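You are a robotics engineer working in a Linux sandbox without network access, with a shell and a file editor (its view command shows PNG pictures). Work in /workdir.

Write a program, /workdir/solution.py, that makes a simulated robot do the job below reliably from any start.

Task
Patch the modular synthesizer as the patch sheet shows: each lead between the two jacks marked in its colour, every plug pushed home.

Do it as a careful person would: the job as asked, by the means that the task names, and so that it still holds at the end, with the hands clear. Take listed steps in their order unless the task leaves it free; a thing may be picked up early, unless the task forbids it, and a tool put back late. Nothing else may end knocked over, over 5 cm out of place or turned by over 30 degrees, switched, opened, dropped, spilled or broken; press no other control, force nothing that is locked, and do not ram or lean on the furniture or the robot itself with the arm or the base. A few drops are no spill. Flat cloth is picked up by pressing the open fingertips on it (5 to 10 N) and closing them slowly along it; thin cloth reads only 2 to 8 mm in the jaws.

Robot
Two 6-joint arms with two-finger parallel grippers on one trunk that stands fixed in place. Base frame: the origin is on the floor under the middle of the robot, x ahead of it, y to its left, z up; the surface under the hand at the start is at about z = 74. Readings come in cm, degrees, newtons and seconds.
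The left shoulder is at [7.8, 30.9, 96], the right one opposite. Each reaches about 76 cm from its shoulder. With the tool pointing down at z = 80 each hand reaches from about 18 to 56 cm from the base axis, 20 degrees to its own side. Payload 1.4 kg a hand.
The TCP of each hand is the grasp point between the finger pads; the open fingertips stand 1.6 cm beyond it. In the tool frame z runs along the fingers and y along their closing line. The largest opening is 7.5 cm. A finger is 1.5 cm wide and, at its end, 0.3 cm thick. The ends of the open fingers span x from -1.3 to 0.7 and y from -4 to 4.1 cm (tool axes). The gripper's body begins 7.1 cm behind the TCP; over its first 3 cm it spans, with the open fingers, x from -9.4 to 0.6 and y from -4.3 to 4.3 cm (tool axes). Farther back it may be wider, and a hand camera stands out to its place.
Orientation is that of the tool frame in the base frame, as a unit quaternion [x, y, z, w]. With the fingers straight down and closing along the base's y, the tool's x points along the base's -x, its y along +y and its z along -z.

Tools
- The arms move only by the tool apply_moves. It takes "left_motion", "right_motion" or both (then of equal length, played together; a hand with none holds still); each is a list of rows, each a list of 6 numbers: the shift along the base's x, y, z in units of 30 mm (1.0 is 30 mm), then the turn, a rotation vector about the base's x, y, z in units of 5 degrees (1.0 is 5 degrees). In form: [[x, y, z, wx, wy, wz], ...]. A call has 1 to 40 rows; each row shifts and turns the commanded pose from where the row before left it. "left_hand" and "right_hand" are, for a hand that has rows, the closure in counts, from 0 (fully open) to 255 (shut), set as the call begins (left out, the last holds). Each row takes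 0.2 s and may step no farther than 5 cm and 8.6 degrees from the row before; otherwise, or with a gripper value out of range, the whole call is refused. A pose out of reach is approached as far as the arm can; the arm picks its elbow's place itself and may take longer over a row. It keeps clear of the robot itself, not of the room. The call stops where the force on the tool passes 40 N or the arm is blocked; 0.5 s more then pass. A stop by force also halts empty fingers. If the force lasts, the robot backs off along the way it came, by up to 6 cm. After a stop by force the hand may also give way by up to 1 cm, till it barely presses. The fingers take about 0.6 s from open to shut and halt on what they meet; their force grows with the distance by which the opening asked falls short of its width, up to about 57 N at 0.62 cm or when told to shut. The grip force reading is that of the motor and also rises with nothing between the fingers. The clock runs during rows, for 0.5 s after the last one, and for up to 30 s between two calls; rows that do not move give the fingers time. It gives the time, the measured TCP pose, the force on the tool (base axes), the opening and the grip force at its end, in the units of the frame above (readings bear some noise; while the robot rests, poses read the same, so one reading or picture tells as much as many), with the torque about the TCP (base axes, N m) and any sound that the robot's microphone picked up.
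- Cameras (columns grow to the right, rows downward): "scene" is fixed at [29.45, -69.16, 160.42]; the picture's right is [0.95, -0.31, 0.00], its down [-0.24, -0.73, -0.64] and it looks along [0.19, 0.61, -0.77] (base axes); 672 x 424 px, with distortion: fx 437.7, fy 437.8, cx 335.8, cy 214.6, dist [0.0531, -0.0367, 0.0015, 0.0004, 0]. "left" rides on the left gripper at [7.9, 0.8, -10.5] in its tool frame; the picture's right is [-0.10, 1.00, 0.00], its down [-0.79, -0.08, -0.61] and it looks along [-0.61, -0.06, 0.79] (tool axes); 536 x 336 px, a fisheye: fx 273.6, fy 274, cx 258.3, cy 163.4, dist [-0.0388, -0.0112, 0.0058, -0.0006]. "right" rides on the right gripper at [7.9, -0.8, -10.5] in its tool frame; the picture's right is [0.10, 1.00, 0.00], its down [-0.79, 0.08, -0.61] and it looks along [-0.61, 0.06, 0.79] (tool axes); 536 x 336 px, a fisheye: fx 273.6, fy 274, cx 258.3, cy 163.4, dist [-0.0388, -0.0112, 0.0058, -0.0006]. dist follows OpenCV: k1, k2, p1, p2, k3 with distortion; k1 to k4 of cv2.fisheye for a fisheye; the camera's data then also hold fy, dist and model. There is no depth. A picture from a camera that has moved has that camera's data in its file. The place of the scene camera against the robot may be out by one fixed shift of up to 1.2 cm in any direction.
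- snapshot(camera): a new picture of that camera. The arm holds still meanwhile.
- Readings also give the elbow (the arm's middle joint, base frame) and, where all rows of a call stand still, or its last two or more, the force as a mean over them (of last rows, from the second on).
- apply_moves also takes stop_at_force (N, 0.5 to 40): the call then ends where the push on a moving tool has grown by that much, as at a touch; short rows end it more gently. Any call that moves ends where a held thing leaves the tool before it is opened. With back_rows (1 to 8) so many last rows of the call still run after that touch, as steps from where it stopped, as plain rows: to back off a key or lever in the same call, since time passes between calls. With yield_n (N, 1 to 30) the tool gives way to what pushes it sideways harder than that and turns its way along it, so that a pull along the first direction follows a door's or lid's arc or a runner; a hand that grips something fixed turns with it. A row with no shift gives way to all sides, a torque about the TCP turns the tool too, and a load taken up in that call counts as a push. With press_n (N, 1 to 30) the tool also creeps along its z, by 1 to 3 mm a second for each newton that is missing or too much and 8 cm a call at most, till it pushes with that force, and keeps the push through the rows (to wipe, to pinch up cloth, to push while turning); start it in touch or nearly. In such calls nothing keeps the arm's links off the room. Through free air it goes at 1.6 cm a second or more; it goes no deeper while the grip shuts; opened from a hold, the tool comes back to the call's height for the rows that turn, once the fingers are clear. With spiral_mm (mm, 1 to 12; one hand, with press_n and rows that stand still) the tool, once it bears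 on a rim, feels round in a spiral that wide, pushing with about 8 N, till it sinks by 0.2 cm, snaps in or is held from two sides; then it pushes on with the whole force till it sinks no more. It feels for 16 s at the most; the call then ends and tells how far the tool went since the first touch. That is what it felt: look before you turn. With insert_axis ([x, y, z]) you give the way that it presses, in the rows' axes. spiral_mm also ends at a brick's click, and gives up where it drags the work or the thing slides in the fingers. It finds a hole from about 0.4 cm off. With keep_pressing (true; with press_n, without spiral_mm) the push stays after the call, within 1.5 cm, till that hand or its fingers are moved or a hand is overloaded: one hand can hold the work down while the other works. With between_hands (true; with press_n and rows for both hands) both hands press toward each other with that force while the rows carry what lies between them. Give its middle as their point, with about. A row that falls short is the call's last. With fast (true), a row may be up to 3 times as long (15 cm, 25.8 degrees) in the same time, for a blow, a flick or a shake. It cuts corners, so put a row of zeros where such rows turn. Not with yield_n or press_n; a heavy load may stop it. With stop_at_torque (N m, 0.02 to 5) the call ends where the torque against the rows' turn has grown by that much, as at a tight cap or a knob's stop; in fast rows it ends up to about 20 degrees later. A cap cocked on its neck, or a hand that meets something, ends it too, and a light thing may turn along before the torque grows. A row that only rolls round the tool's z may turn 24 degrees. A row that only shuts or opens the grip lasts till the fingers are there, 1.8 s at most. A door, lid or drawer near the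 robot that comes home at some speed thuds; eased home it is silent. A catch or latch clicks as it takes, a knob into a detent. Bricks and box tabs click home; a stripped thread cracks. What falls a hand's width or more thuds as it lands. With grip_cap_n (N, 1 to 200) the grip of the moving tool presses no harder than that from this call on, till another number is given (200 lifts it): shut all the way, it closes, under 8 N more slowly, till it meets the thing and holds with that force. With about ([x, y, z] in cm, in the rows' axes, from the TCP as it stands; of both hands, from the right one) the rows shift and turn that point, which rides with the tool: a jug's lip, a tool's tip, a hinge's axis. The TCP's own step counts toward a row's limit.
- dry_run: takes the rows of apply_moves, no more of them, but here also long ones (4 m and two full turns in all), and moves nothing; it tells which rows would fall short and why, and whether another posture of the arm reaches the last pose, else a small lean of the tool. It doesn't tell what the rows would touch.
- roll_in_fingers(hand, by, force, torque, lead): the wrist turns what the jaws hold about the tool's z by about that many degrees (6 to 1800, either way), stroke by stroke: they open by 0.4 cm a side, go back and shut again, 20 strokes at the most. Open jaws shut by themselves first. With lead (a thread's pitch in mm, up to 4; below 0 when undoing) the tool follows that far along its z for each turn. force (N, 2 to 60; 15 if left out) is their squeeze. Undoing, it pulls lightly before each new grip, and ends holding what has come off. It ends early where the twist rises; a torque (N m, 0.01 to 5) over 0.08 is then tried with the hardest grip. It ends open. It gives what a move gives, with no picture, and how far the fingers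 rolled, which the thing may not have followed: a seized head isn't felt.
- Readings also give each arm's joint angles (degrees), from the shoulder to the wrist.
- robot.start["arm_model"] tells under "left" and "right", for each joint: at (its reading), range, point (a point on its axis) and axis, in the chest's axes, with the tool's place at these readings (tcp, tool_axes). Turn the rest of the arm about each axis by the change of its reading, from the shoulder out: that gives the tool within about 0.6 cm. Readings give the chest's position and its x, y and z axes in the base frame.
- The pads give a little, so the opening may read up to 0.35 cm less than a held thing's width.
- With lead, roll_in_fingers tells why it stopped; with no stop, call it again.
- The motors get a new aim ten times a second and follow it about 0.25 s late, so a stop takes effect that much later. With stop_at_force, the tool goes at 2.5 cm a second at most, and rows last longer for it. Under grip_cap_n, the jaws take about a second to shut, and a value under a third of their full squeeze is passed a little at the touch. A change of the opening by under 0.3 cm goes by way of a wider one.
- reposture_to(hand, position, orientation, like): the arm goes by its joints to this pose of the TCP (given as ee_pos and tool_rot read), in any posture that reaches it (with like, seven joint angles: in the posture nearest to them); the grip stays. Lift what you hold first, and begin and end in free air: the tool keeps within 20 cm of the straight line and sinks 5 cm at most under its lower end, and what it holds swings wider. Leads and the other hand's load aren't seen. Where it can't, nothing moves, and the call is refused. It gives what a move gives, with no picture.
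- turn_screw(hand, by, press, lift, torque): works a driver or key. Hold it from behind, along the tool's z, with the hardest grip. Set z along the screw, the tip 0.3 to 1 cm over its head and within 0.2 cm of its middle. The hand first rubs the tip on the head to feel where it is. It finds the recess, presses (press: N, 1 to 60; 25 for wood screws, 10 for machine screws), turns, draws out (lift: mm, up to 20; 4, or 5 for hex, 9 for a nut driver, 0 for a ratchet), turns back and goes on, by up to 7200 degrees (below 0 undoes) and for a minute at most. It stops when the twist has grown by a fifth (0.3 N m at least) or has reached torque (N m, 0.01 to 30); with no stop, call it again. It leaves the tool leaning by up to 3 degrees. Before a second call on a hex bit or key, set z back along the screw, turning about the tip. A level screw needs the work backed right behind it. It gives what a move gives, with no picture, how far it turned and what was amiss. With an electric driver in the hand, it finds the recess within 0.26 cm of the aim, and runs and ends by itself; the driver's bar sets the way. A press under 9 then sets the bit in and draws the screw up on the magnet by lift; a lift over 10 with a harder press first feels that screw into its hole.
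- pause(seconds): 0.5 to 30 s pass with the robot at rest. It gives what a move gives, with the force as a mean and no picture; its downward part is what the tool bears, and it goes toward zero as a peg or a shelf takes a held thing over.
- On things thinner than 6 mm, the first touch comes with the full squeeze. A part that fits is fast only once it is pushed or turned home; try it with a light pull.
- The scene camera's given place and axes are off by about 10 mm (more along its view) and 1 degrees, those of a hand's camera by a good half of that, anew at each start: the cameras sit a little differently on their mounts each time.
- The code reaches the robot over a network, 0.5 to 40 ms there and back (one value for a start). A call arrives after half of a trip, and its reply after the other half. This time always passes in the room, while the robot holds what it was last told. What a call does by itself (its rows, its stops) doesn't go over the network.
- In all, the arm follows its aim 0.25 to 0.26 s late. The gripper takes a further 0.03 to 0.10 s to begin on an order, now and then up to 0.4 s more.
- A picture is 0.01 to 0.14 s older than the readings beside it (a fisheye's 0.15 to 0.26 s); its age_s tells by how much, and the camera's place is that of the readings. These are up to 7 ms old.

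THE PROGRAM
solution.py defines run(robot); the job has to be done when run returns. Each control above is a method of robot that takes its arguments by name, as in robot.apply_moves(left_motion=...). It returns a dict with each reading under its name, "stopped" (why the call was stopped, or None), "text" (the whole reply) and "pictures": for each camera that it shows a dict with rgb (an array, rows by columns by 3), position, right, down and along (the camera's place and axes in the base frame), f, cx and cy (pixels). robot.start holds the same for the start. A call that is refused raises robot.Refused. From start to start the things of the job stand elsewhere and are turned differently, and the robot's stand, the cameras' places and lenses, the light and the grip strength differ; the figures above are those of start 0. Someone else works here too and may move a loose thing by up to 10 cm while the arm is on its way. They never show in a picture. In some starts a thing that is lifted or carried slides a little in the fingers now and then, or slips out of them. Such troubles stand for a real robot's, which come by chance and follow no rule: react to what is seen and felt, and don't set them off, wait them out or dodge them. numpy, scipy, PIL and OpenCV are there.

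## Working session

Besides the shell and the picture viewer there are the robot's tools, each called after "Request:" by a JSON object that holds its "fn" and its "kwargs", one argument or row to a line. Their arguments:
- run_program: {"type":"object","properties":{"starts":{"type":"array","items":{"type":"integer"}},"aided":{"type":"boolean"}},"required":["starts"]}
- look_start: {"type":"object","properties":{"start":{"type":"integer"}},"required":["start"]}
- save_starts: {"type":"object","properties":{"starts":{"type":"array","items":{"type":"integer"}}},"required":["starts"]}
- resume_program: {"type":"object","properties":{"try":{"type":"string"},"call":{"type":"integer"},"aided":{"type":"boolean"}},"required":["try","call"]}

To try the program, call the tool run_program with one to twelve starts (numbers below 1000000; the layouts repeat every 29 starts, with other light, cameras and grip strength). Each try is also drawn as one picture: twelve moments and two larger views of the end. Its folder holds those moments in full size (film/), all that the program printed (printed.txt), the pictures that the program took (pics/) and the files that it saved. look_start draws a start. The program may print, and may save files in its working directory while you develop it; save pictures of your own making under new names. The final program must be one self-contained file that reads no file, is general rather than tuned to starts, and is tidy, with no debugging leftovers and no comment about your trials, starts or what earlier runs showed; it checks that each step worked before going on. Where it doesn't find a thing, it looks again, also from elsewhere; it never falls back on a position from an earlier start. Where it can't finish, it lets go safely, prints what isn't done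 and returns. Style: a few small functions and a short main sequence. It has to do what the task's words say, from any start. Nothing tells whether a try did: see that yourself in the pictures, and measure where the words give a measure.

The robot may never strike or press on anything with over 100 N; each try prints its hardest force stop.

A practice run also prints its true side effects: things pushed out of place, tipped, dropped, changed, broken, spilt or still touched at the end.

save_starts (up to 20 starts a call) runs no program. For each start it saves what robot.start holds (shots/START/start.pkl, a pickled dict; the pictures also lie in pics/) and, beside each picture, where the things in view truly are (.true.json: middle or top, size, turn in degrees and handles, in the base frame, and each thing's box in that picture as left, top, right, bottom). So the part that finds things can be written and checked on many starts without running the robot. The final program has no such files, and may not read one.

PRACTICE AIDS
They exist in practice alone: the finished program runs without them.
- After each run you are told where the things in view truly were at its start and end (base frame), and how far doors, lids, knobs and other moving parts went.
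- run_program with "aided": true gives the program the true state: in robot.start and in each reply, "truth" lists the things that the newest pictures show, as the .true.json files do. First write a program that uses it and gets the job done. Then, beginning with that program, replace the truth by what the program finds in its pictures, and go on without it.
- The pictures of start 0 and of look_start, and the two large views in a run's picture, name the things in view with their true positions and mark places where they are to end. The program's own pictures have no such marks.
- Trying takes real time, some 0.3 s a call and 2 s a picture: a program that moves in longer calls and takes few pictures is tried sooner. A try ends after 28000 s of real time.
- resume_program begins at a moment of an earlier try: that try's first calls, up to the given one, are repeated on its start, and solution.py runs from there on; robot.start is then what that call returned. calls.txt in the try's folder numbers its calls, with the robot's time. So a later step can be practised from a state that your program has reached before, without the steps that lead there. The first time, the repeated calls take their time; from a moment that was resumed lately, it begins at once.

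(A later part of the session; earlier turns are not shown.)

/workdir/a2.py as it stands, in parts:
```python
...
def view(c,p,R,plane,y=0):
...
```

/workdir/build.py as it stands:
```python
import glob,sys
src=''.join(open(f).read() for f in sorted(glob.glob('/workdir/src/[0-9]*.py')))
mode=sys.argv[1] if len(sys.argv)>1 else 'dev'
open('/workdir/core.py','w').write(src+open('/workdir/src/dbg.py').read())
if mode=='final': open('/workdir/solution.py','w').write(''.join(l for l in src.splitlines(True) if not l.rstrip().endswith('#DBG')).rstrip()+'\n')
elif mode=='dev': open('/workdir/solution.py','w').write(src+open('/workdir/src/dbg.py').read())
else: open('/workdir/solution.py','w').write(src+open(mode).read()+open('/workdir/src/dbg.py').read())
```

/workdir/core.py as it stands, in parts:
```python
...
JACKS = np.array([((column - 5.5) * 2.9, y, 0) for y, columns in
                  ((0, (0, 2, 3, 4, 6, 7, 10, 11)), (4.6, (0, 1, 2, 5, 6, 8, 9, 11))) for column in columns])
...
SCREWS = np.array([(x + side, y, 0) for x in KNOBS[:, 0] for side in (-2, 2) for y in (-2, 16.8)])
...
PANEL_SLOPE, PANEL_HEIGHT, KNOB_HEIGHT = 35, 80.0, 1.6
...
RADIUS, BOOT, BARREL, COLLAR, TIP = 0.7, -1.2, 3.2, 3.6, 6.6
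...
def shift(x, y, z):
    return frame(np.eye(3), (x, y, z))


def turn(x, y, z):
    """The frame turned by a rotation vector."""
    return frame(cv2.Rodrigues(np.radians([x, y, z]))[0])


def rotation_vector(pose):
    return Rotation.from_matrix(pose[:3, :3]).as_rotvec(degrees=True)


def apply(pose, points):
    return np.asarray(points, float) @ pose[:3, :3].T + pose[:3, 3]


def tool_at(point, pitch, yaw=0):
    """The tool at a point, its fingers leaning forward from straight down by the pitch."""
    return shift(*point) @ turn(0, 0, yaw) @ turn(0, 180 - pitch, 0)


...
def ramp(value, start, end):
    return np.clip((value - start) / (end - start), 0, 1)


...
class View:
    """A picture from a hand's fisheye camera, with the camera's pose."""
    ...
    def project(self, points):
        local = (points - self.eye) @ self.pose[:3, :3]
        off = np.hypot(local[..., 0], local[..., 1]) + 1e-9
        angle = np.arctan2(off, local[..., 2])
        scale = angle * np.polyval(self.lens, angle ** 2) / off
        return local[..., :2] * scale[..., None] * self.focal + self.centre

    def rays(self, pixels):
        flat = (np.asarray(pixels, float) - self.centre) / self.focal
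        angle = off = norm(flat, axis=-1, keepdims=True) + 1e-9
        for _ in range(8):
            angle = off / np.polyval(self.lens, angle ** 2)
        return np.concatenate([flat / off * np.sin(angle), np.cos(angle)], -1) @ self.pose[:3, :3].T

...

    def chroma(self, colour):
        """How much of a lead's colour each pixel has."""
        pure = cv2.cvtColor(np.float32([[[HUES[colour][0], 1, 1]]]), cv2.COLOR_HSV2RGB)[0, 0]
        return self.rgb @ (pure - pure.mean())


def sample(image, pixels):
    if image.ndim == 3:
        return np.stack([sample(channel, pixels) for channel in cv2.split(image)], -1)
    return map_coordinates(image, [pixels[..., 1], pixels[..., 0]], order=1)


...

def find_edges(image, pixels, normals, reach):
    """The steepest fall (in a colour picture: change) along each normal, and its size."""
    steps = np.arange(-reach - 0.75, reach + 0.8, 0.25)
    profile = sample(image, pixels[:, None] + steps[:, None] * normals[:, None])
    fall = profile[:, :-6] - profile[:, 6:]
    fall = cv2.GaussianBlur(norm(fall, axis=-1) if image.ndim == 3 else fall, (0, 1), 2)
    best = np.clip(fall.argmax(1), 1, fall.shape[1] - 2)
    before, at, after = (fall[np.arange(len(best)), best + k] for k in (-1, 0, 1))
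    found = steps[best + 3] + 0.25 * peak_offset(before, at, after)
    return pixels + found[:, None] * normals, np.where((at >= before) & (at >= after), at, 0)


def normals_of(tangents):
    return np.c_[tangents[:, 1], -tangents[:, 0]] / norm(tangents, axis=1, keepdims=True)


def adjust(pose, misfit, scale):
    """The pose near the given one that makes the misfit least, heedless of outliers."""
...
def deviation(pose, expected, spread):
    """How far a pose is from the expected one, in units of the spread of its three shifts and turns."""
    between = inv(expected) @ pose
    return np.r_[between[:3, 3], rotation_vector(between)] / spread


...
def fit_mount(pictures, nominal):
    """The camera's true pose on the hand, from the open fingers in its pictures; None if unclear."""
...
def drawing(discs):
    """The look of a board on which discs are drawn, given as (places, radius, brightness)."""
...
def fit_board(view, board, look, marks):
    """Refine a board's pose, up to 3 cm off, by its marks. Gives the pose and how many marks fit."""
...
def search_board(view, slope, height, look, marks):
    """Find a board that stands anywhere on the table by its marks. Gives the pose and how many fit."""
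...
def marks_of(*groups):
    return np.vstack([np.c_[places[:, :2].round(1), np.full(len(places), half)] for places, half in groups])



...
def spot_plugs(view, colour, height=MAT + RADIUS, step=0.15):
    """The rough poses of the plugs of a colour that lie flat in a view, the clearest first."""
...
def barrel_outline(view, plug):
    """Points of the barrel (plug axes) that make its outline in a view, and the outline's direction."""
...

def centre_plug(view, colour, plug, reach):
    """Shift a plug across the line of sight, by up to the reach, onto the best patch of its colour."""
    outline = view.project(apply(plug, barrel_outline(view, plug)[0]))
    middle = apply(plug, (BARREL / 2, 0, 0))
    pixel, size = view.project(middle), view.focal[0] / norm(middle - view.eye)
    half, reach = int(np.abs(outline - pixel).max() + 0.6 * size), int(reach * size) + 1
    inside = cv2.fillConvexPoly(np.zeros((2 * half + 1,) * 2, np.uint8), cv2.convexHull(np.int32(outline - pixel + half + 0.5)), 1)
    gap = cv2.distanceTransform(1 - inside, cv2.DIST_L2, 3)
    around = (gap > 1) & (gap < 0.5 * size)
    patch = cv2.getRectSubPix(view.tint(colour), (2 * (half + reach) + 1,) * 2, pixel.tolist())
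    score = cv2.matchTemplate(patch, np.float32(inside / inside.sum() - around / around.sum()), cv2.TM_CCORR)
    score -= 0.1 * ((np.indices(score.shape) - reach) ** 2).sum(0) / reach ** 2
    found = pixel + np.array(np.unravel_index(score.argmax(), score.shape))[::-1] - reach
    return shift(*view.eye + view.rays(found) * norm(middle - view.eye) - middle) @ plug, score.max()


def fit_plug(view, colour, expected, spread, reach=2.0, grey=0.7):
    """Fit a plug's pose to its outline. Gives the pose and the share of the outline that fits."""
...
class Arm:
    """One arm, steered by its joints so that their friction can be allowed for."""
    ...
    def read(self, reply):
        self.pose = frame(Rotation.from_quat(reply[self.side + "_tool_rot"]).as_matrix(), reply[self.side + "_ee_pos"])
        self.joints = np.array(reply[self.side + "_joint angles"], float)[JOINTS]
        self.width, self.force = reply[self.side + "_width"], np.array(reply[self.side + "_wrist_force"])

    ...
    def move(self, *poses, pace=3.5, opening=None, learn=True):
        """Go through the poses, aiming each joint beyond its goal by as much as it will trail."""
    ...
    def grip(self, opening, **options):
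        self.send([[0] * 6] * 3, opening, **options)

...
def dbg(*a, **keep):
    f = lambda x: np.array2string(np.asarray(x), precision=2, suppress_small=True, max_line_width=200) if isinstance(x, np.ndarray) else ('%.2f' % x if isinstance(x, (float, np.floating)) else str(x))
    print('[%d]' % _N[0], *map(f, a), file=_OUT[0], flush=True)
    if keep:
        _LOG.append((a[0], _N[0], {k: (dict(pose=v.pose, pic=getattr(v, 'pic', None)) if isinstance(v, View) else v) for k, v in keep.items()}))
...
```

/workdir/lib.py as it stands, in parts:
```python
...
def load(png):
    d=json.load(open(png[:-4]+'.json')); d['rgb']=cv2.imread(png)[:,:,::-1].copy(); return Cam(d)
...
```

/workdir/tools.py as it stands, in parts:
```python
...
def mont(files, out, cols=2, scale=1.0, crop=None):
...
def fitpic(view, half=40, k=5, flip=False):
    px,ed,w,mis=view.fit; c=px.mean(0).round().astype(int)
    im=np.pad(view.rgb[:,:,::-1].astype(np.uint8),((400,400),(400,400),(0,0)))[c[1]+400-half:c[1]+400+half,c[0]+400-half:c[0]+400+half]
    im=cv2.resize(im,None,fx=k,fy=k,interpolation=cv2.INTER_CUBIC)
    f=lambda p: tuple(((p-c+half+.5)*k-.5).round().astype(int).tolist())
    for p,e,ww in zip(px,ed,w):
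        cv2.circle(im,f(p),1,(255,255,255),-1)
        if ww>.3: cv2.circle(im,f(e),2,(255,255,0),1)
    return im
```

View /workdir/tmp/m.png

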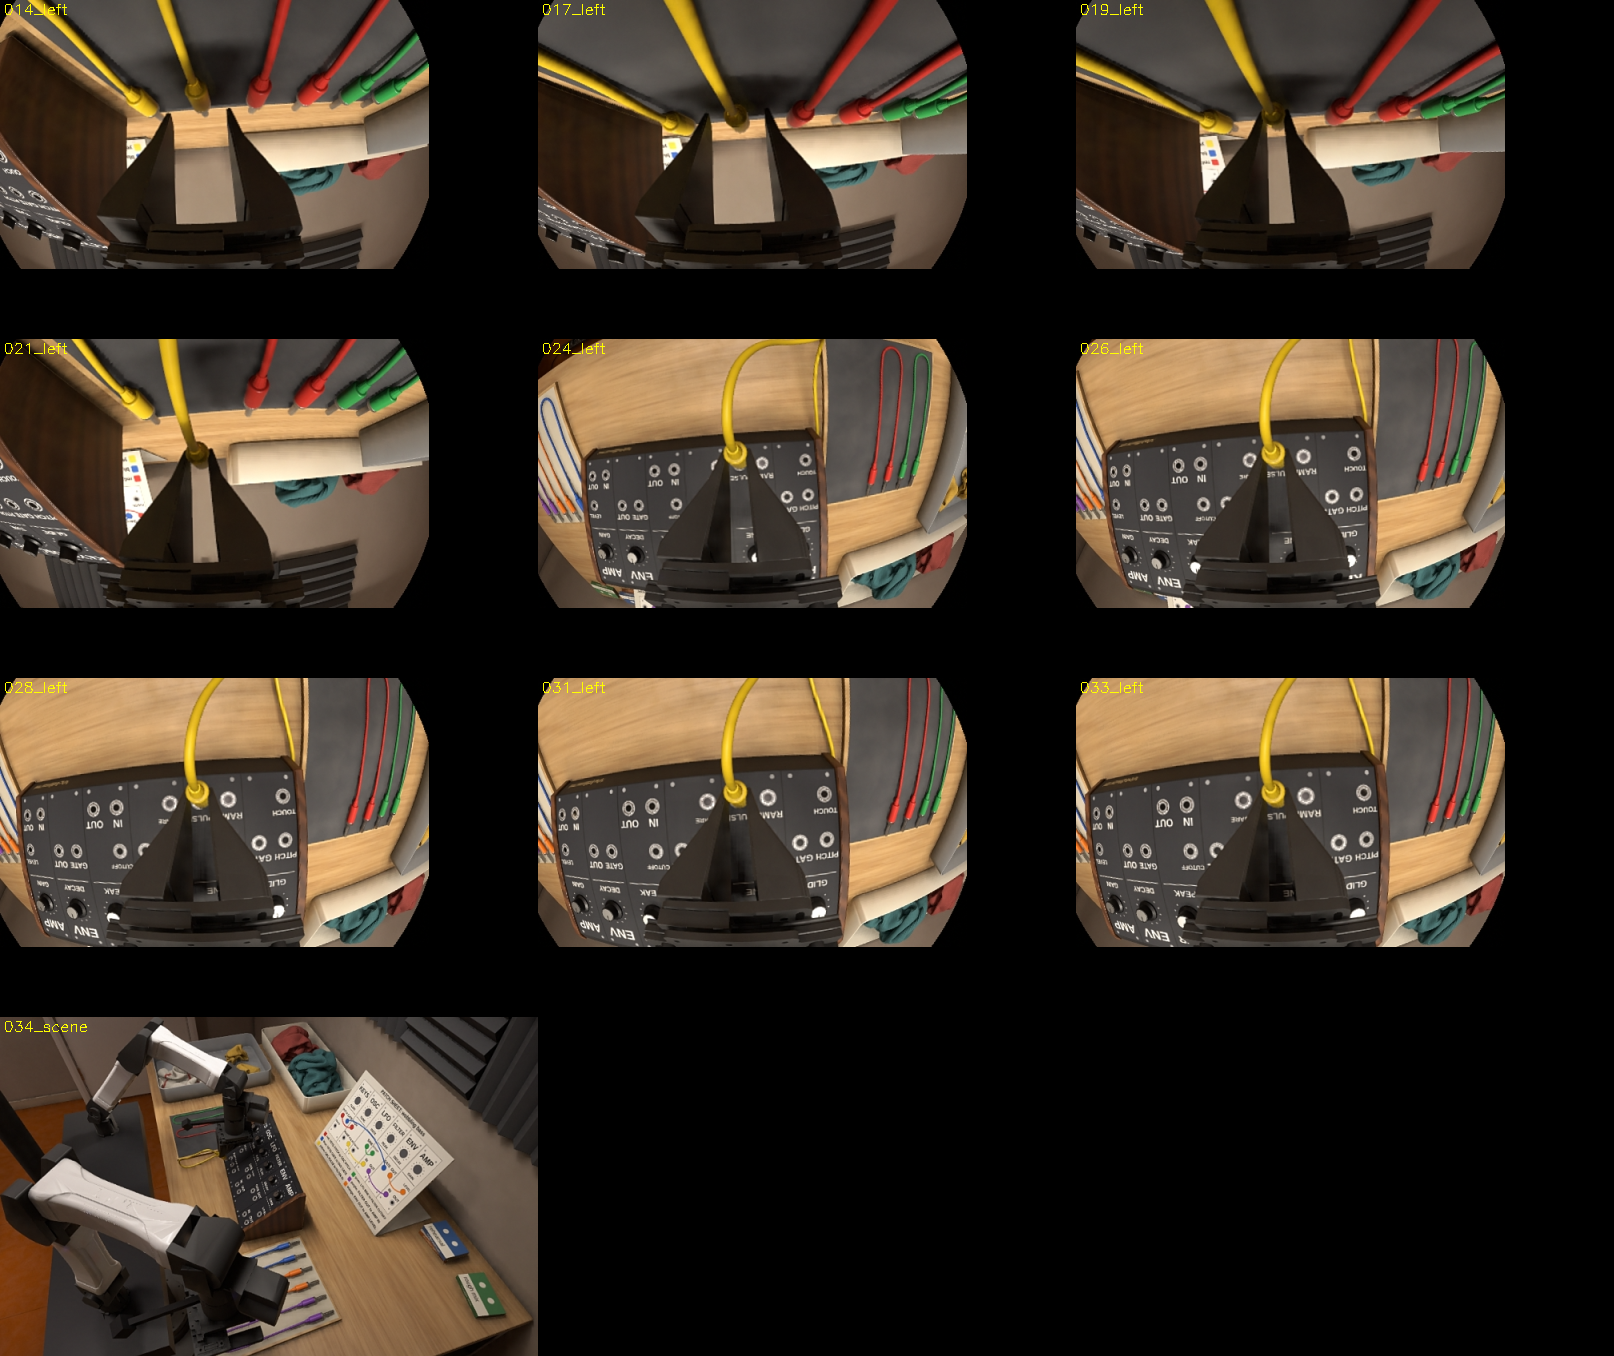

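```bash
cd /workdir; cat > t4.py <<'EOF'
from core import *
import pickle,time,sys
from tools import *
log=pickle.load(open('runs/010_start0/log.pkl','rb'))
ims=[]
for l in log:
    if l[0]=='truth' and l[1]>14: print(l[1],[(t['centre'],t['yaw'],t['tilt']) for t in l[2] if t['name']=='yellow plug'])
L=[l for l in log if l[0]=='held']
for l in L[:4]+L[-2:]:
    v=View(l[2]['v']['pic'],l[2]['v']['pose'])
    q,g=fit_plug(v,'yellow',l[2]['tool']@l[2]['held'],np.array([.3,.05,.3,1,5,1]),reach=.3); dbg(g)
    ims.append(fitpic(v,32,7))
mont(ims,'tmp/m.png',3)
EOF
python3 t4.py
```

```text
15 [([51.1, 27.6, 75.6], -90.0, 90), ([51.1, 23.5, 75.6], -90.0, 90)]
16 [([51.1, 27.6, 75.6], -90.0, 90), ([51.1, 23.5, 75.6], -90.0, 90)]
17 [([51.2, 27.6, 79.8], -90.0, 91), ([51.2, 23.3, 75.6], -88.0, 90)]
18 [([51.2, 27.6, 79.8], -90.0, 91), ([51.2, 23.3, 75.6], -88.0, 90)]
19 [([35.1, 8.5, 90.3], -91.0, 37), ([51.4, 19.6, 74.7], 89.0, 90)]
20 [([35.1, 8.5, 90.3], -90.0, 37)]
21 [([37.5, 8.4, 86.7], -91.0, 40)]
22 [([37.5, 8.4, 86.7], -91.0, 40)]
23 [([38.3, 8.5, 84.8], -91.0, 40)]
24 [([38.3, 8.5, 84.8], -91.0, 40)]
25 [([38.8, 8.3, 84.2], -91.0, 40)]
26 [([38.8, 8.3, 84.2], -91.0, 40)]
27 [([39.3, 8.4, 83.7], -90.0, 40)]
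28 [([39.3, 8.4, 83.7], -90.0, 40)]
29 [([39.3, 8.4, 83.7], -90.0, 40)]
[0] 0.56
[0] 0.00
[0] 0.74
[0] 0.74
[0] 0.70
[0] 0.72
```

View /workdir/tmp/m.png

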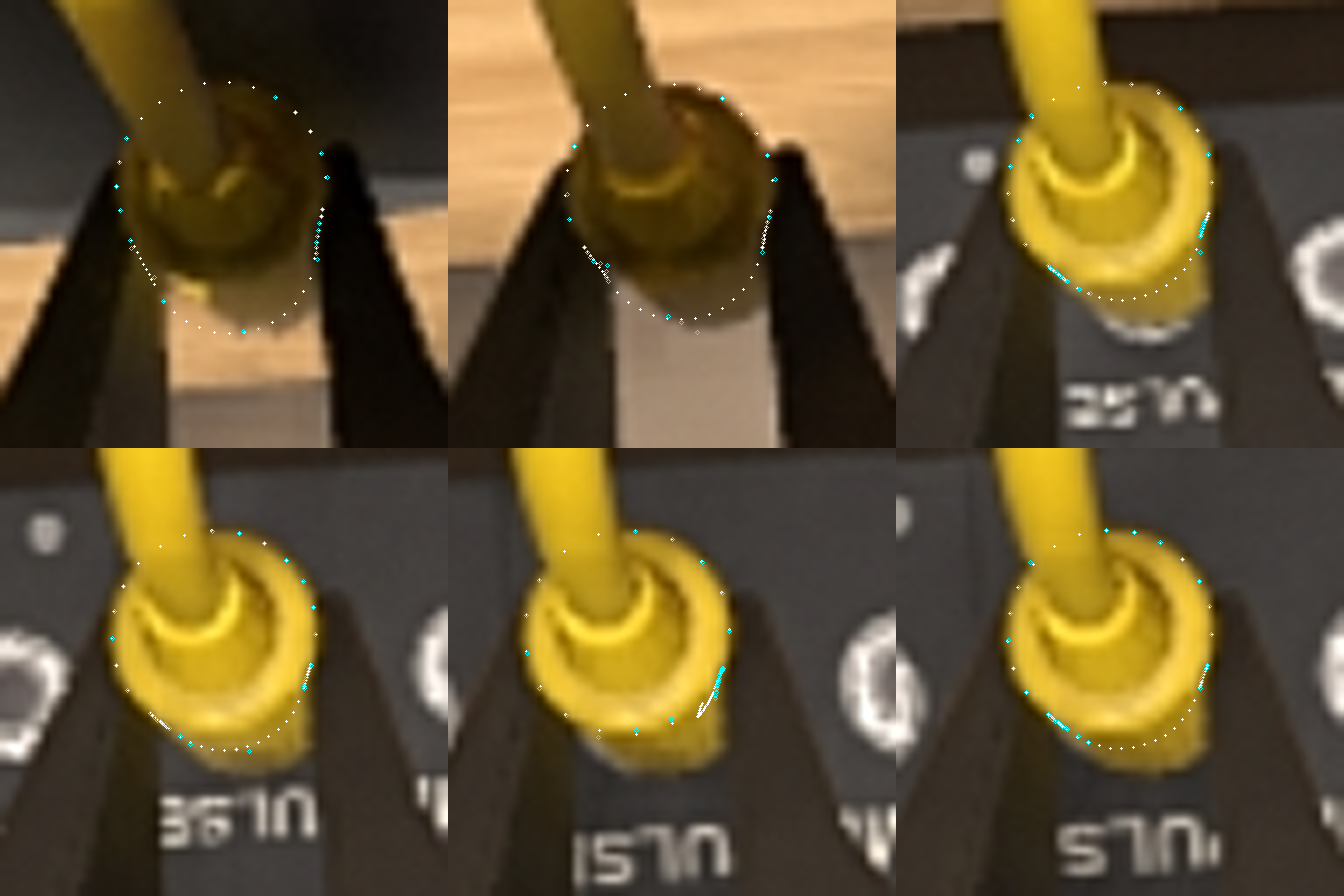

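View /workdir/runs/010_start0/film.png

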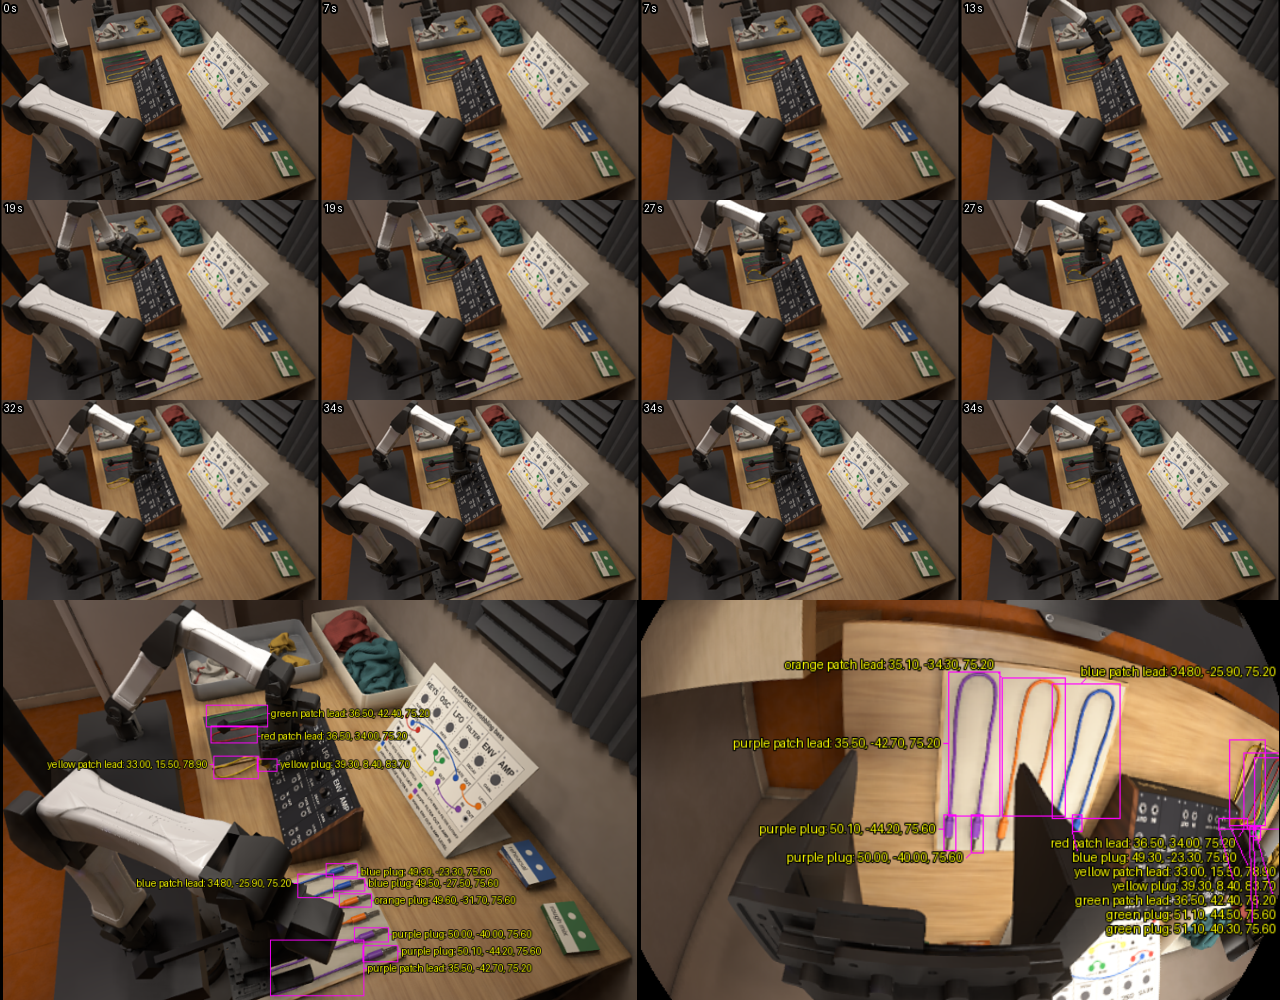

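```bash
cd /workdir
python3 - <<'EOF'
p='/workdir/src/2_vision.py'; s=open(p).read()
s=s.replace('''def find_edges(image, pixels, normals, reach):
    """The steepest fall (in a colour picture: change) along each normal, and its size."""''','''def find_edges(image, pixels, normals, reach, tint=None):
    """The steepest fall (in a colour picture: change) along each normal, and its size.

    With a tint, an edge counts for more where the tint ends at it.
    """''')
s=s.replace('''    best = np.clip(fall.argmax(1), 1, fall.shape[1] - 2)
''','''    favour = 1
    if tint is not None:
        inner, outer = (sample(tint, pixels[:, None] + (steps[3:-3, None] + side) * normals[:, None]) for side in (-2, 2.5))
        favour = (0.3 + inner) * (1.25 - outer)
    peaks = fall >= cv2.dilate(fall, np.ones((1, 3)))
    best = np.clip((fall * favour * peaks).argmax(1), 1, fall.shape[1] - 2)
''')
a=s.index('    def chroma'); b=s.index('\ndef sample')
s=s[:a]+s[b:]
open(p,'w').write(s)
p='/workdir/src/3_plugs.py'; s=open(p).read()
s=s[:s.index('def centre_plug')]+'''def centre_plug(view, tint, plug, reach):
    """Shift a plug across the line of sight, by up to the reach, onto the best patch of its colour."""
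    outline = view.project(apply(plug, barrel_outline(view, plug)[0]))
    middle = apply(plug, (BARREL / 2, 0, 0))
    pixel, size = view.project(middle), view.focal[0] / norm(middle - view.eye)
    half, reach = int(np.abs(outline - pixel).max() + 0.6 * size), int(reach * size) + 1
    inside = cv2.fillConvexPoly(np.zeros((2 * half + 1,) * 2, np.uint8), cv2.convexHull(np.int32(outline - pixel + half + 0.5)), 1)
    gap = cv2.distanceTransform(1 - inside, cv2.DIST_L2, 3)
    around = (gap > 1) & (gap < 0.4 * size)
    patch = cv2.getRectSubPix(tint, (2 * (half + reach) + 1,) * 2, pixel.tolist())
    score = cv2.matchTemplate(patch, np.float32(inside / inside.sum() - around / around.sum()), cv2.TM_CCORR)
    score -= 0.1 * ((np.indices(score.shape) - reach) ** 2).sum(0) / reach ** 2
    found = pixel + np.array(np.unravel_index(score.argmax(), score.shape))[::-1] - reach
    return shift(*view.eye + view.rays(found) * norm(middle - view.eye) - middle) @ plug, score.max()


def fit_plug(view, colour, expected, spread, reach, tilts=(0,)):
    """Fit a plug's pose to its outline. Gives the pose and the share of the outline that fits."""
    image, tint = view.rgb - 0.7 * view.rgb.mean(2, keepdims=True), view.tint(colour)
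    plug, score = max((centre_plug(view, tint, expected @ turn(0, tilt, 0), reach) for tilt in tilts), key=lambda fit: fit[1])
    for reach in (4, 3, 2, 1.5):
        points, along = barrel_outline(view, plug)
        pixels = view.project(apply(plug, points))
        normals = normals_of(view.project(apply(plug, points + 0.01 * along)) - pixels)
        normals *= np.sign(((pixels - pixels.mean(0)) * normals).sum())
        edges, contrast = find_edges(image, pixels, normals, reach, tint)
        boot = view.project(apply(plug, np.linspace((-0.3, 0, 0), (BOOT - 0.5, 0, 0), 12)))
        size = view.focal[0] / norm(plug[:3, 3] - view.eye)
        free = (points[:, 0] > 0) | (norm(pixels[:, None] - boot, axis=2).min(1) > 0.45 * size)
        spacing = norm(view.project(apply(plug, points + along)) - pixels, axis=1)
        weight, scale = ramp(contrast, 2, 8) * free * np.sqrt(ramp(spacing, 0, 2)), reach / 4
        plug, misfit = adjust(plug, lambda pose: np.r_[
            weight * ((view.project(apply(pose, points)) - edges) * normals).sum(1),
            scale * deviation(pose, expected, spread)], scale)
    good = (contrast > 5) & free & (np.abs(misfit[:-6]) < weight)
    view.fit = (view.project(apply(plug, points)), edges, weight, misfit, score)  #DBG
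    return plug, spacing[good].sum() / spacing[free].sum() * (score > 0.2)

'''
open(p,'w').write(s)
p='/workdir/tools.py'; s=open(p).read()
s=s.replace('px,ed,w,mis=view.fit','px,ed,w,mis=view.fit[:4]'); open(p,'w').write(s)
EOF
cat > t4.py <<'EOF'
from core import *
import pickle,time,sys
from tools import *
log=pickle.load(open('runs/010_start0/log.pkl','rb'))
ims=[]
L=[l for l in log if l[0]=='held']
for l in L[:4]+L[-2:]:
    v=View(l[2]['v']['pic'],l[2]['v']['pose']); T=l[2]['tool']
    q,g=fit_plug(v,'yellow',T@inv(tool_at((0.1,0,1.1),46)),np.array([.3,.05,.3,1,8,1]),.5,range(-12,13,4)); 
    G=inv(q)@T; dbg(g,v.fit[4],G[:3,3],np.degrees(np.arcsin(G[0,2])),np.degrees(np.arcsin(G[0,1])),apply(inv(G),(TIP,0,0)))
    ims.append(fitpic(v,32,7))
mont(ims,'tmp/m.png',3)
EOF
python3 build.py; python3 t4.py
```

```text
[0] 0.78 0.37 [-0.11  0.02  1.26] 56.25 -1.64 [-2.67 -0.21  6.28]
[0] 0.00 0.20 [-0.05  0.01  1.24] 56.40 -1.96 [-2.65 -0.23  6.22]
[0] 0.83 0.82 [0.16 0.   1.25] 47.45 -0.68 [-3.43 -0.08  5.59]
[0] 0.78 0.81 [0.15 0.01 1.24] 47.88 -0.92 [-3.4  -0.11  5.62]
[0] 0.81 0.80 [0.17 0.   1.24] 47.94 -0.66 [-3.38 -0.08  5.6 ]
[0] 0.81 0.80 [0.17 0.   1.25] 47.71 -0.74 [-3.41 -0.09  5.6 ]
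```

View /workdir/tmp/m.png

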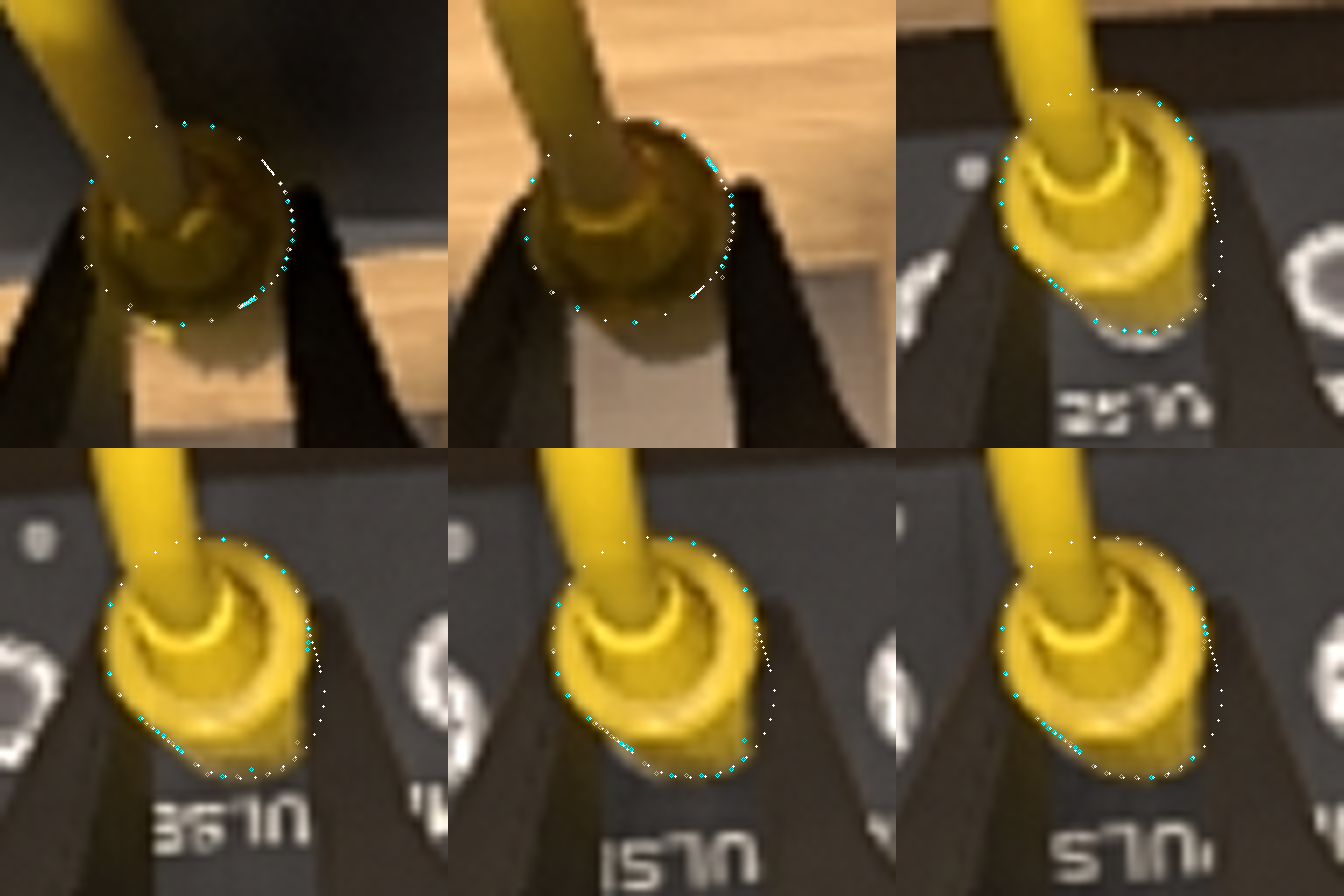

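```bash
cd /workdir; cat > x1.py <<'EOF'

def grasp_pose(pitch, along=0.0, below=0.6):
    t = np.radians(pitch)
    return tool_at((along, 0, 1.6 * np.cos(t) + 0.7 * np.sin(t) - below), pitch)

def run(robot):
    look=drawing([(JACKS,.85,1),(JACKS,.4,-.2),(SCREWS,.22,1)]); marks=marks_of((JACKS,1.1),(SCREWS,.5))
    L = Arm(robot, "left"); C = "yellow"
    L.move(tool_at((30, 12, 103), 10)); v = L.look(); pose1 = L.pose
    L.move(tool_at((33, 45, 99), 6)); v2 = L.look()
    m = fit_mount(L.pictures, L.mount)
    if m is not None: L.mount = m
    panel, n = search_board(View(v.pic, pose1 @ L.mount), PANEL_SLOPE, PANEL_HEIGHT, look, marks)
    v = View(v2.pic, L.pose @ L.mount)
    plug = min(spot_plugs(v, C)[:2], key=lambda p: p[1, 3])
    dbg("rough", plug[:3, 3], v=v, mount=L.mount)
    L.move(plug @ tool_at((-4, 3, 14), 10), opening=3.6)
    for pose, spread in ((tool_at((-1, 1, 7), 25), 2.5), (shift(0, 0, 4) @ grasp_pose(46), 1), (shift(0, 0, 1.8) @ grasp_pose(46), .6), (grasp_pose(46), .5)):
        v = L.look()
        plug, good = fit_plug(v, C, plug, np.array([spread, spread, spread, 1, 3 if spread > 1 else 1, 5]), reach=spread + .3)
        dbg("plug", good, plug[:3, 3], rotation_vector(plug), "tool in plug", (inv(plug) @ L.pose)[:3, 3], v=v, plug=plug, tool=L.pose)
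        if good < .5: return
        L.move(plug @ pose, pace=2)
    L.grip(0)
    held = inv(grasp_pose(46))
    def see(tilts=range(-12, 13, 4)):
        nonlocal held, panel
        v = L.look()
        p, good = fit_plug(v, C, L.pose @ held, np.array([.3, .05, .3, 1, 8, 1]), .5, tilts)
        held = inv(L.pose) @ p; G = inv(held)
        panel, n = fit_board(v, panel, look, marks)
        rel = inv(plugged(panel, 2, 0)) @ L.pose @ held
        dbg("held", good, L.width, G[:3, 3], np.degrees(np.arcsin(G[0, [2, 1]])), "panel", n, "tip", apply(rel, (TIP, 0, 0)) - (TIP, 0, 0), rotation_vector(rel), v=v, tool=L.pose, held=held, panel=panel)
    L.move(shift(0, 0, 4) @ L.pose)
    def plugged(panel, jack, depth): return panel @ shift(*JACKS[jack]) @ turn(0, 0, 90) @ turn(0, 90, 0) @ shift(depth - TIP, 0, 0)
    up = plugged(panel, 2, -9) @ inv(held)
    L.move(tool_at((L.pose[0, 3] - 5, L.pose[1, 3], up[2, 3]), 0), up); 
    for depth in (-4, -2, -1, -0.4, 0.5, 1.3):
        see()
        L.move(plugged(panel, 2, depth) @ inv(held), pace=1, learn=depth < 0)
    see()
    p = L.pose @ held
    L.grip(2.6); L.look()
    L.move(p @ grasp_pose(60, 0.0, .7), pace=1.5); L.look()
    L.grip(0); held = inv(L.pose) @ p
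    for depth in (2, 2.5, 3, 3.4):
        see((0,))
        L.move(plugged(panel, 2, depth) @ inv(held), pace=1, learn=False)
    see((0,))
    L.grip(2.6)
    L.move(plugged(panel, 2, -5) @ inv(held)); L.look()
    L.move(shift(0, 10, 6) @ L.pose); L.look()
    robot.snapshot(camera="scene")
EOF
python3 build.py x1.py
cat > show.py <<'EOF'
import pickle,sys,glob
d=sys.argv[1]; name=sys.argv[2] if len(sys.argv)>2 else None
T={}
try:
    for l in pickle.load(open(d+'/log.pkl','rb')):
        if l[0]=='truth' and name: T[l[1]]=[(t['centre'],t['yaw'],t['tilt']) for t in l[2] if t['name']==name+' plug']
except Exception as e: print(e)
last=None
for line in open(d+'/dbg.txt'):
    if 'spot' in line: continue
    if ' dq ' in line: line=line[:line.index(' dq ')]+line[line.index(' F '):]
    print(line.rstrip()[:220])
    n=int(line[1:line.index(']')]) if line[0]=='[' else -1
    if n in T and T[n]!=last: print('        TRUE',T[n]); last=T[n]
EOF
```

```text
(no output)
```

Request:
{"fn": "run_program", "kwargs": {
  "starts": [0],
  "aided": true
}}

```text
start 0: the program ran to its end; ended at 55 s after 49 calls; force stops 0; side effects: none; picture: runs/011_start0/film.png
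truly, at the start (base frame, cm): red patch lead middle [36.5, 34.0, 75.2]; red plug middle [51.1, 36.1, 75.6], turned -90.0 degrees; red plug middle [51.1, 31.9, 75.6], turned -90.0 degrees; blue patch lead middle [34.8, -25.9, 75.2]; blue plug middle [49.3, -23.3, 75.6], turned -88.0 degrees; blue plug middle [49.5, -27.5, 75.6], turned -88.0 degrees; yellow patch lead middle [36.5, 25.6, 75.2]; yellow plug middle [51.1, 27.7, 75.6], turned -90.0 degrees; green patch lead middle [36.5, 42.4, 75.2]; green plug middle [51.1, 44.5, 75.6], turned -90.0 degrees; green plug middle [51.1, 40.3, 75.6], turned -90.0 degrees; purple patch lead middle [35.5, -42.7, 75.2]; purple plug middle [50.0, -40.0, 75.6], turned -88.0 degrees; purple plug middle [50.1, -44.2, 75.6], turned -88.0 degrees; orange patch lead middle [35.1, -34.3, 75.2]; orange plug middle [49.6, -31.7, 75.6], turned -88.0 degrees
truly, at the end (base frame, cm): red patch lead middle [36.5, 34.0, 75.2]; red plug middle [51.1, 36.1, 75.6], turned -90.0 degrees; red plug middle [51.1, 31.9, 75.6], turned -90.0 degrees; blue patch lead middle [34.8, -25.9, 75.2]; blue plug middle [49.3, -23.3, 75.6], turned -88.0 degrees; blue plug middle [49.5, -27.5, 75.6], turned -88.0 degrees; yellow patch lead middle [35.1, 18.5, 79.0]; yellow plug middle [51.8, 29.4, 75.6], turned -64.0 degrees; yellow plug middle [39.9, 8.2, 82.3], turned -99.0 degrees; green patch lead middle [36.5, 42.4, 75.2]; green plug middle [51.1, 44.5, 75.6], turned -90.0 degrees; green plug middle [51.1, 40.3, 75.6], turned -90.0 degrees; purple patch lead middle [35.5, -42.7, 75.2]; purple plug middle [50.0, -40.0, 75.6], turned -88.0 degrees; purple plug middle [50.1, -44.2, 75.6], turned -88.0 degrees; orange patch lead middle [35.1, -34.3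, 75.2]
real time 202 s, cpu 6 s
```

```bash
cd /workdir; d=$(ls -d runs/*_start0 | tail -1); python3 show.py $d yellow; python3 -c "
from tools import *
mont(sorted(glob.glob('$d/pics/0*_left.png'))[-12:],'tmp/m.png',4,1.2,(100,0,420,300))"
```

```text
[1]   move left 14 [ 30.08  11.52 102.89] err [ 0.08 -0.48 -0.11] [ 0.02 -0.21 -0.23] F [-5.7  4.5 -4.8] w 7.46
        TRUE [([51.1, 27.7, 75.6], -90.0, 90)]
[3]   move left 14 [32.77 44.93 98.91] err [-0.23 -0.07 -0.09] [0.09 0.27 0.46] F [-0.2 -0.3  3.2] w 7.46
        TRUE [([51.1, 27.7, 75.6], -90.0, 90), ([51.1, 23.5, 75.6], -90.0, 90)]
[4] mount [-0.09 -0.58 -0.22] [-0.27 -0.06 -0.05] [0.9  0.92]
[4] rough [48.43 25.35 75.6 ]
[5]   move left 10 [43.84 28.61 89.06] err [-0.59  0.26 -0.54] [-0.01  1.4   0.11] F [-6.8  0.9  1. ] w 3.61
[6] plug 0.97 [49.67 23.68 74.77] [-0.    1.33  0.08] tool in plug [-6.15  4.94 14.15]
[7]   move left 9 [49.64 24.84 82.56] err [0.81 0.16 0.77] [-0.18 -1.16  0.24] F [1.2 0.2 2.1] w 3.61
[8] plug 0.98 [49.16 23.14 75.63] [-0.03  1.8   0.21] tool in plug [0.27 1.69 6.94]
[9]   move left 9 [49.04 23.25 80.24] err [-0.27  0.11 -0.4 ] [0.26 0.3  0.13] F [ 6.8 -0.2 -3.1] w 3.61
[10] plug 0.92 [48.59 23.09 76.54] [-0.04  1.18  0.52] tool in plug [0.37 0.15 3.71]
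[11]   move left 4 [48.7  23.2  79.31] err [ 0.05  0.1  -0.04] [ 0.05  0.26 -0.27] F [0.3 1.4 3.1] w 3.61
[12] plug 0.86 [48.42 23.07 76.28] [-0.01  1.18  0.94] tool in plug [0.22 0.12 3.03]
[13]   move left 4 [48.21 23.11 77.27] err [-0.23  0.04 -0.03] [-0.08  0.15  0.15] F [0.2 1.7 4.3] w 3.61
[15]   move left 5 [48.38 22.97 81.65] err [ 0.07 -0.1   0.3 ] [ 0.15 -0.25 -0.06] F [-0.7  1.9 -3.1] w 1.29
        TRUE [([51.2, 27.8, 75.6], -93.0, 90), ([51.1, 23.3, 79.8], -90.0, 91)]
[16]   move left 18 [34.01  8.05 93.21] err [ 0.01 -0.07 -0.3 ] [ 0.01  0.17 -0.17] F [ 7.6 -5.1  0.9] w 1.29
        TRUE [([51.8, 29.5, 75.6], -61.0, 90), ([35.1, 8.4, 90.3], -94.0, 39)]
[17] held 0.70 1.29 [-0.13  0.    1.24] [43.09 -0.18] panel 24 tip [-8.18  0.    0.81] [-0.4  -3.21 -0.28]
[18]   move left 8 [36.67  7.63 89.39] err [ 0.46 -0.28 -0.18] [-0.75 -1.11 -0.42] F [-9.6  5.3 -1.4] w 1.29
        TRUE [([51.8, 29.5, 75.6], -63.0, 90), ([37.6, 7.9, 86.5], -95.0, 37)]
[19] held 0.74 1.29 [-0.16  0.01  1.26] [42.89 -0.28] panel 24 tip [-3.6  -0.42  0.59] [-0.28 -1.44 -0.89]
[20]   move left 5 [37.17  8.1  87.73] err [-0.16  0.19 -0.11] [ 0.11  0.09 -0.41] F [-9.1  3.9 -2. ] w 1.29
        TRUE [([51.8, 29.4, 75.6], -63.0, 90), ([38.0, 8.3, 84.9], -95.0, 35)]
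[21] held 0.77 1.29 [-0.15  0.    1.26] [42.82 -0.34] panel 24 tip [-2.07  0.08 -0.15] [ 0.04  0.16 -0.34]
[22]   move left 5 [38.18  7.87 86.92] err [ 0.27 -0.08 -0.04] [ 0.1  -0.41 -0.16] F [-10.1   4.   -0.6] w 1.29
        TRUE [([51.8, 29.4, 75.6], -62.0, 90), ([39.0, 8.1, 84.1], -95.0, 36)]
[23] held 0.74 1.29 [-0.15  0.    1.26] [42.91 -0.43] panel 25 tip [-0.8  -0.05  0.26] [ 0.2  -0.29 -0.15]
[24]   move left 4 [38.32  7.85 86.65] err [ 0.07 -0.06  0.19] [-0.24 -0.28 -0.12] F [-1.7  0.4  1.5] w 1.29
        TRUE [([51.8, 29.4, 75.6], -62.0, 90), ([39.2, 8.2, 83.8], -95.0, 36)]
[25] held 0.74 1.29 [-0.18  0.01  1.27] [42.85 -0.49] panel 25 tip [-0.47 -0.01  0.27] [-0.01 -0.48 -0.13]
[26]   move left 5 [38.71  7.75 85.63] err [-0.02 -0.08 -0.11] [0.01 0.09 0.03] F [-10.9   5.8  -0.7] w 1.29
        TRUE [([51.8, 29.4, 75.6], -62.0, 90), ([39.6, 8.1, 82.8], -94.0, 35)]
[27] held 0.74 1.29 [-0.16  0.01  1.27] [42.76 -0.36] panel 24 tip [ 0.57 -0.05 -0.06] [-0.12  0.    0.11]
[28]   move left 4 [38.95  7.82 85.26] err [-0.25  0.03  0.18] [0.03 0.01 0.27] F [-10.3   3.9   0.7] w 1.29
        TRUE [([51.8, 29.4, 75.6], -62.0, 90), ([39.8, 8.1, 82.4], -94.0, 35)]
[29] held 0.74 1.29 [-0.17  0.01  1.27] [42.79 -0.43] panel 24 tip [ 1.03 -0.04 -0.06] [-0.26  0.12 -0.04]
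[32]   move left 10 [38.52  7.75 84.74] err [-0.08 -0.09 -0.05] [-0.28  0.33  0.19] F [ 7.6 -4.1 -1.4] w 2.68
        TRUE [([51.8, 29.4, 75.6], -63.0, 90), ([39.8, 8.2, 82.4], -96.0, 37)]
[35] held 0.55 1.28 [-0.06  0.03  0.37] [59.15 -4.32] panel 28 tip [ 1.15 -0.5  -0.17] [ 0.26  0.29 -4.28]
        TRUE [([51.8, 29.4, 75.6], -63.0, 90), ([39.8, 8.1, 82.4], -96.0, 37)]
[36]   move left 6 [38.53  7.29 84.57] err [-0.56 -0.25  0.39] [-0.95  0.97 -0.36] F [-7.5  4.4  2. ] w 1.28
        TRUE [([51.8, 29.4, 75.6], -65.0, 90), ([39.8, 7.9, 82.3], -94.0, 36)]
[37] held 0.69 1.28 [0.   0.01 0.41] [57.34 -4.78] panel 29 tip [ 1.18 -0.5   0.  ] [-0.51 -1.   -1.75]
[38]   move left 5 [38.82  7.38 84.6 ] err [-0.62 -0.17  1.01] [-0.86  0.58 -0.23] F [-8.   4.1  5. ] w 1.28
        TRUE [([51.8, 29.4, 75.6], -65.0, 90), ([39.9, 7.9, 82.4], -94.0, 35)]
[39] held 0.67 1.28 [0.06 0.01 0.41] [57.66 -5.14] panel 28 tip [ 1.14 -0.53 -0.06] [-0.2   1.   -1.27]
[40]   move left 5 [38.93  7.39 84.52] err [-0.99 -0.33  1.42] [-0.85  1.29 -0.59] F [-10.3   3.6   6.7] w 1.29
        TRUE [([51.8, 29.4, 75.6], -66.0, 90), ([40.0, 7.9, 82.3], -94.0, 34)]
[41] held 0.64 1.29 [0.06 0.02 0.4 ] [57.42 -5.41] panel 28 tip [ 1.22 -0.56 -0.03] [-0.24  1.17 -1.35]
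[42]   move left 6 [39.02  7.37 84.46] err [-1.17 -0.37  1.72] [-0.81  1.82 -0.81] F [-10.8   3.2   8.3] w 1.29
[43] held 0.69 1.29 [0.01 0.02 0.4 ] [57.46 -5.46] panel 28 tip [ 1.3  -0.57 -0.05] [-0.07  1.85 -1.25]
[45]   move left 6 [35.09  7.97 89.65] err [0.03 0.02 0.28] [-0.03  0.17 -0.26] F [ 6.2 -4.   0.6] w 2.60
        TRUE [([51.8, 29.4, 75.6], -64.0, 90), ([39.9, 8.2, 82.3], -99.0, 36)]
[47]   move left 7 [34.9  18.1  95.65] err [-0.19  0.13  0.  ] [-0.14 -0.25  0.44] F [ 6.2 -3.7  1.7] w 2.60
```

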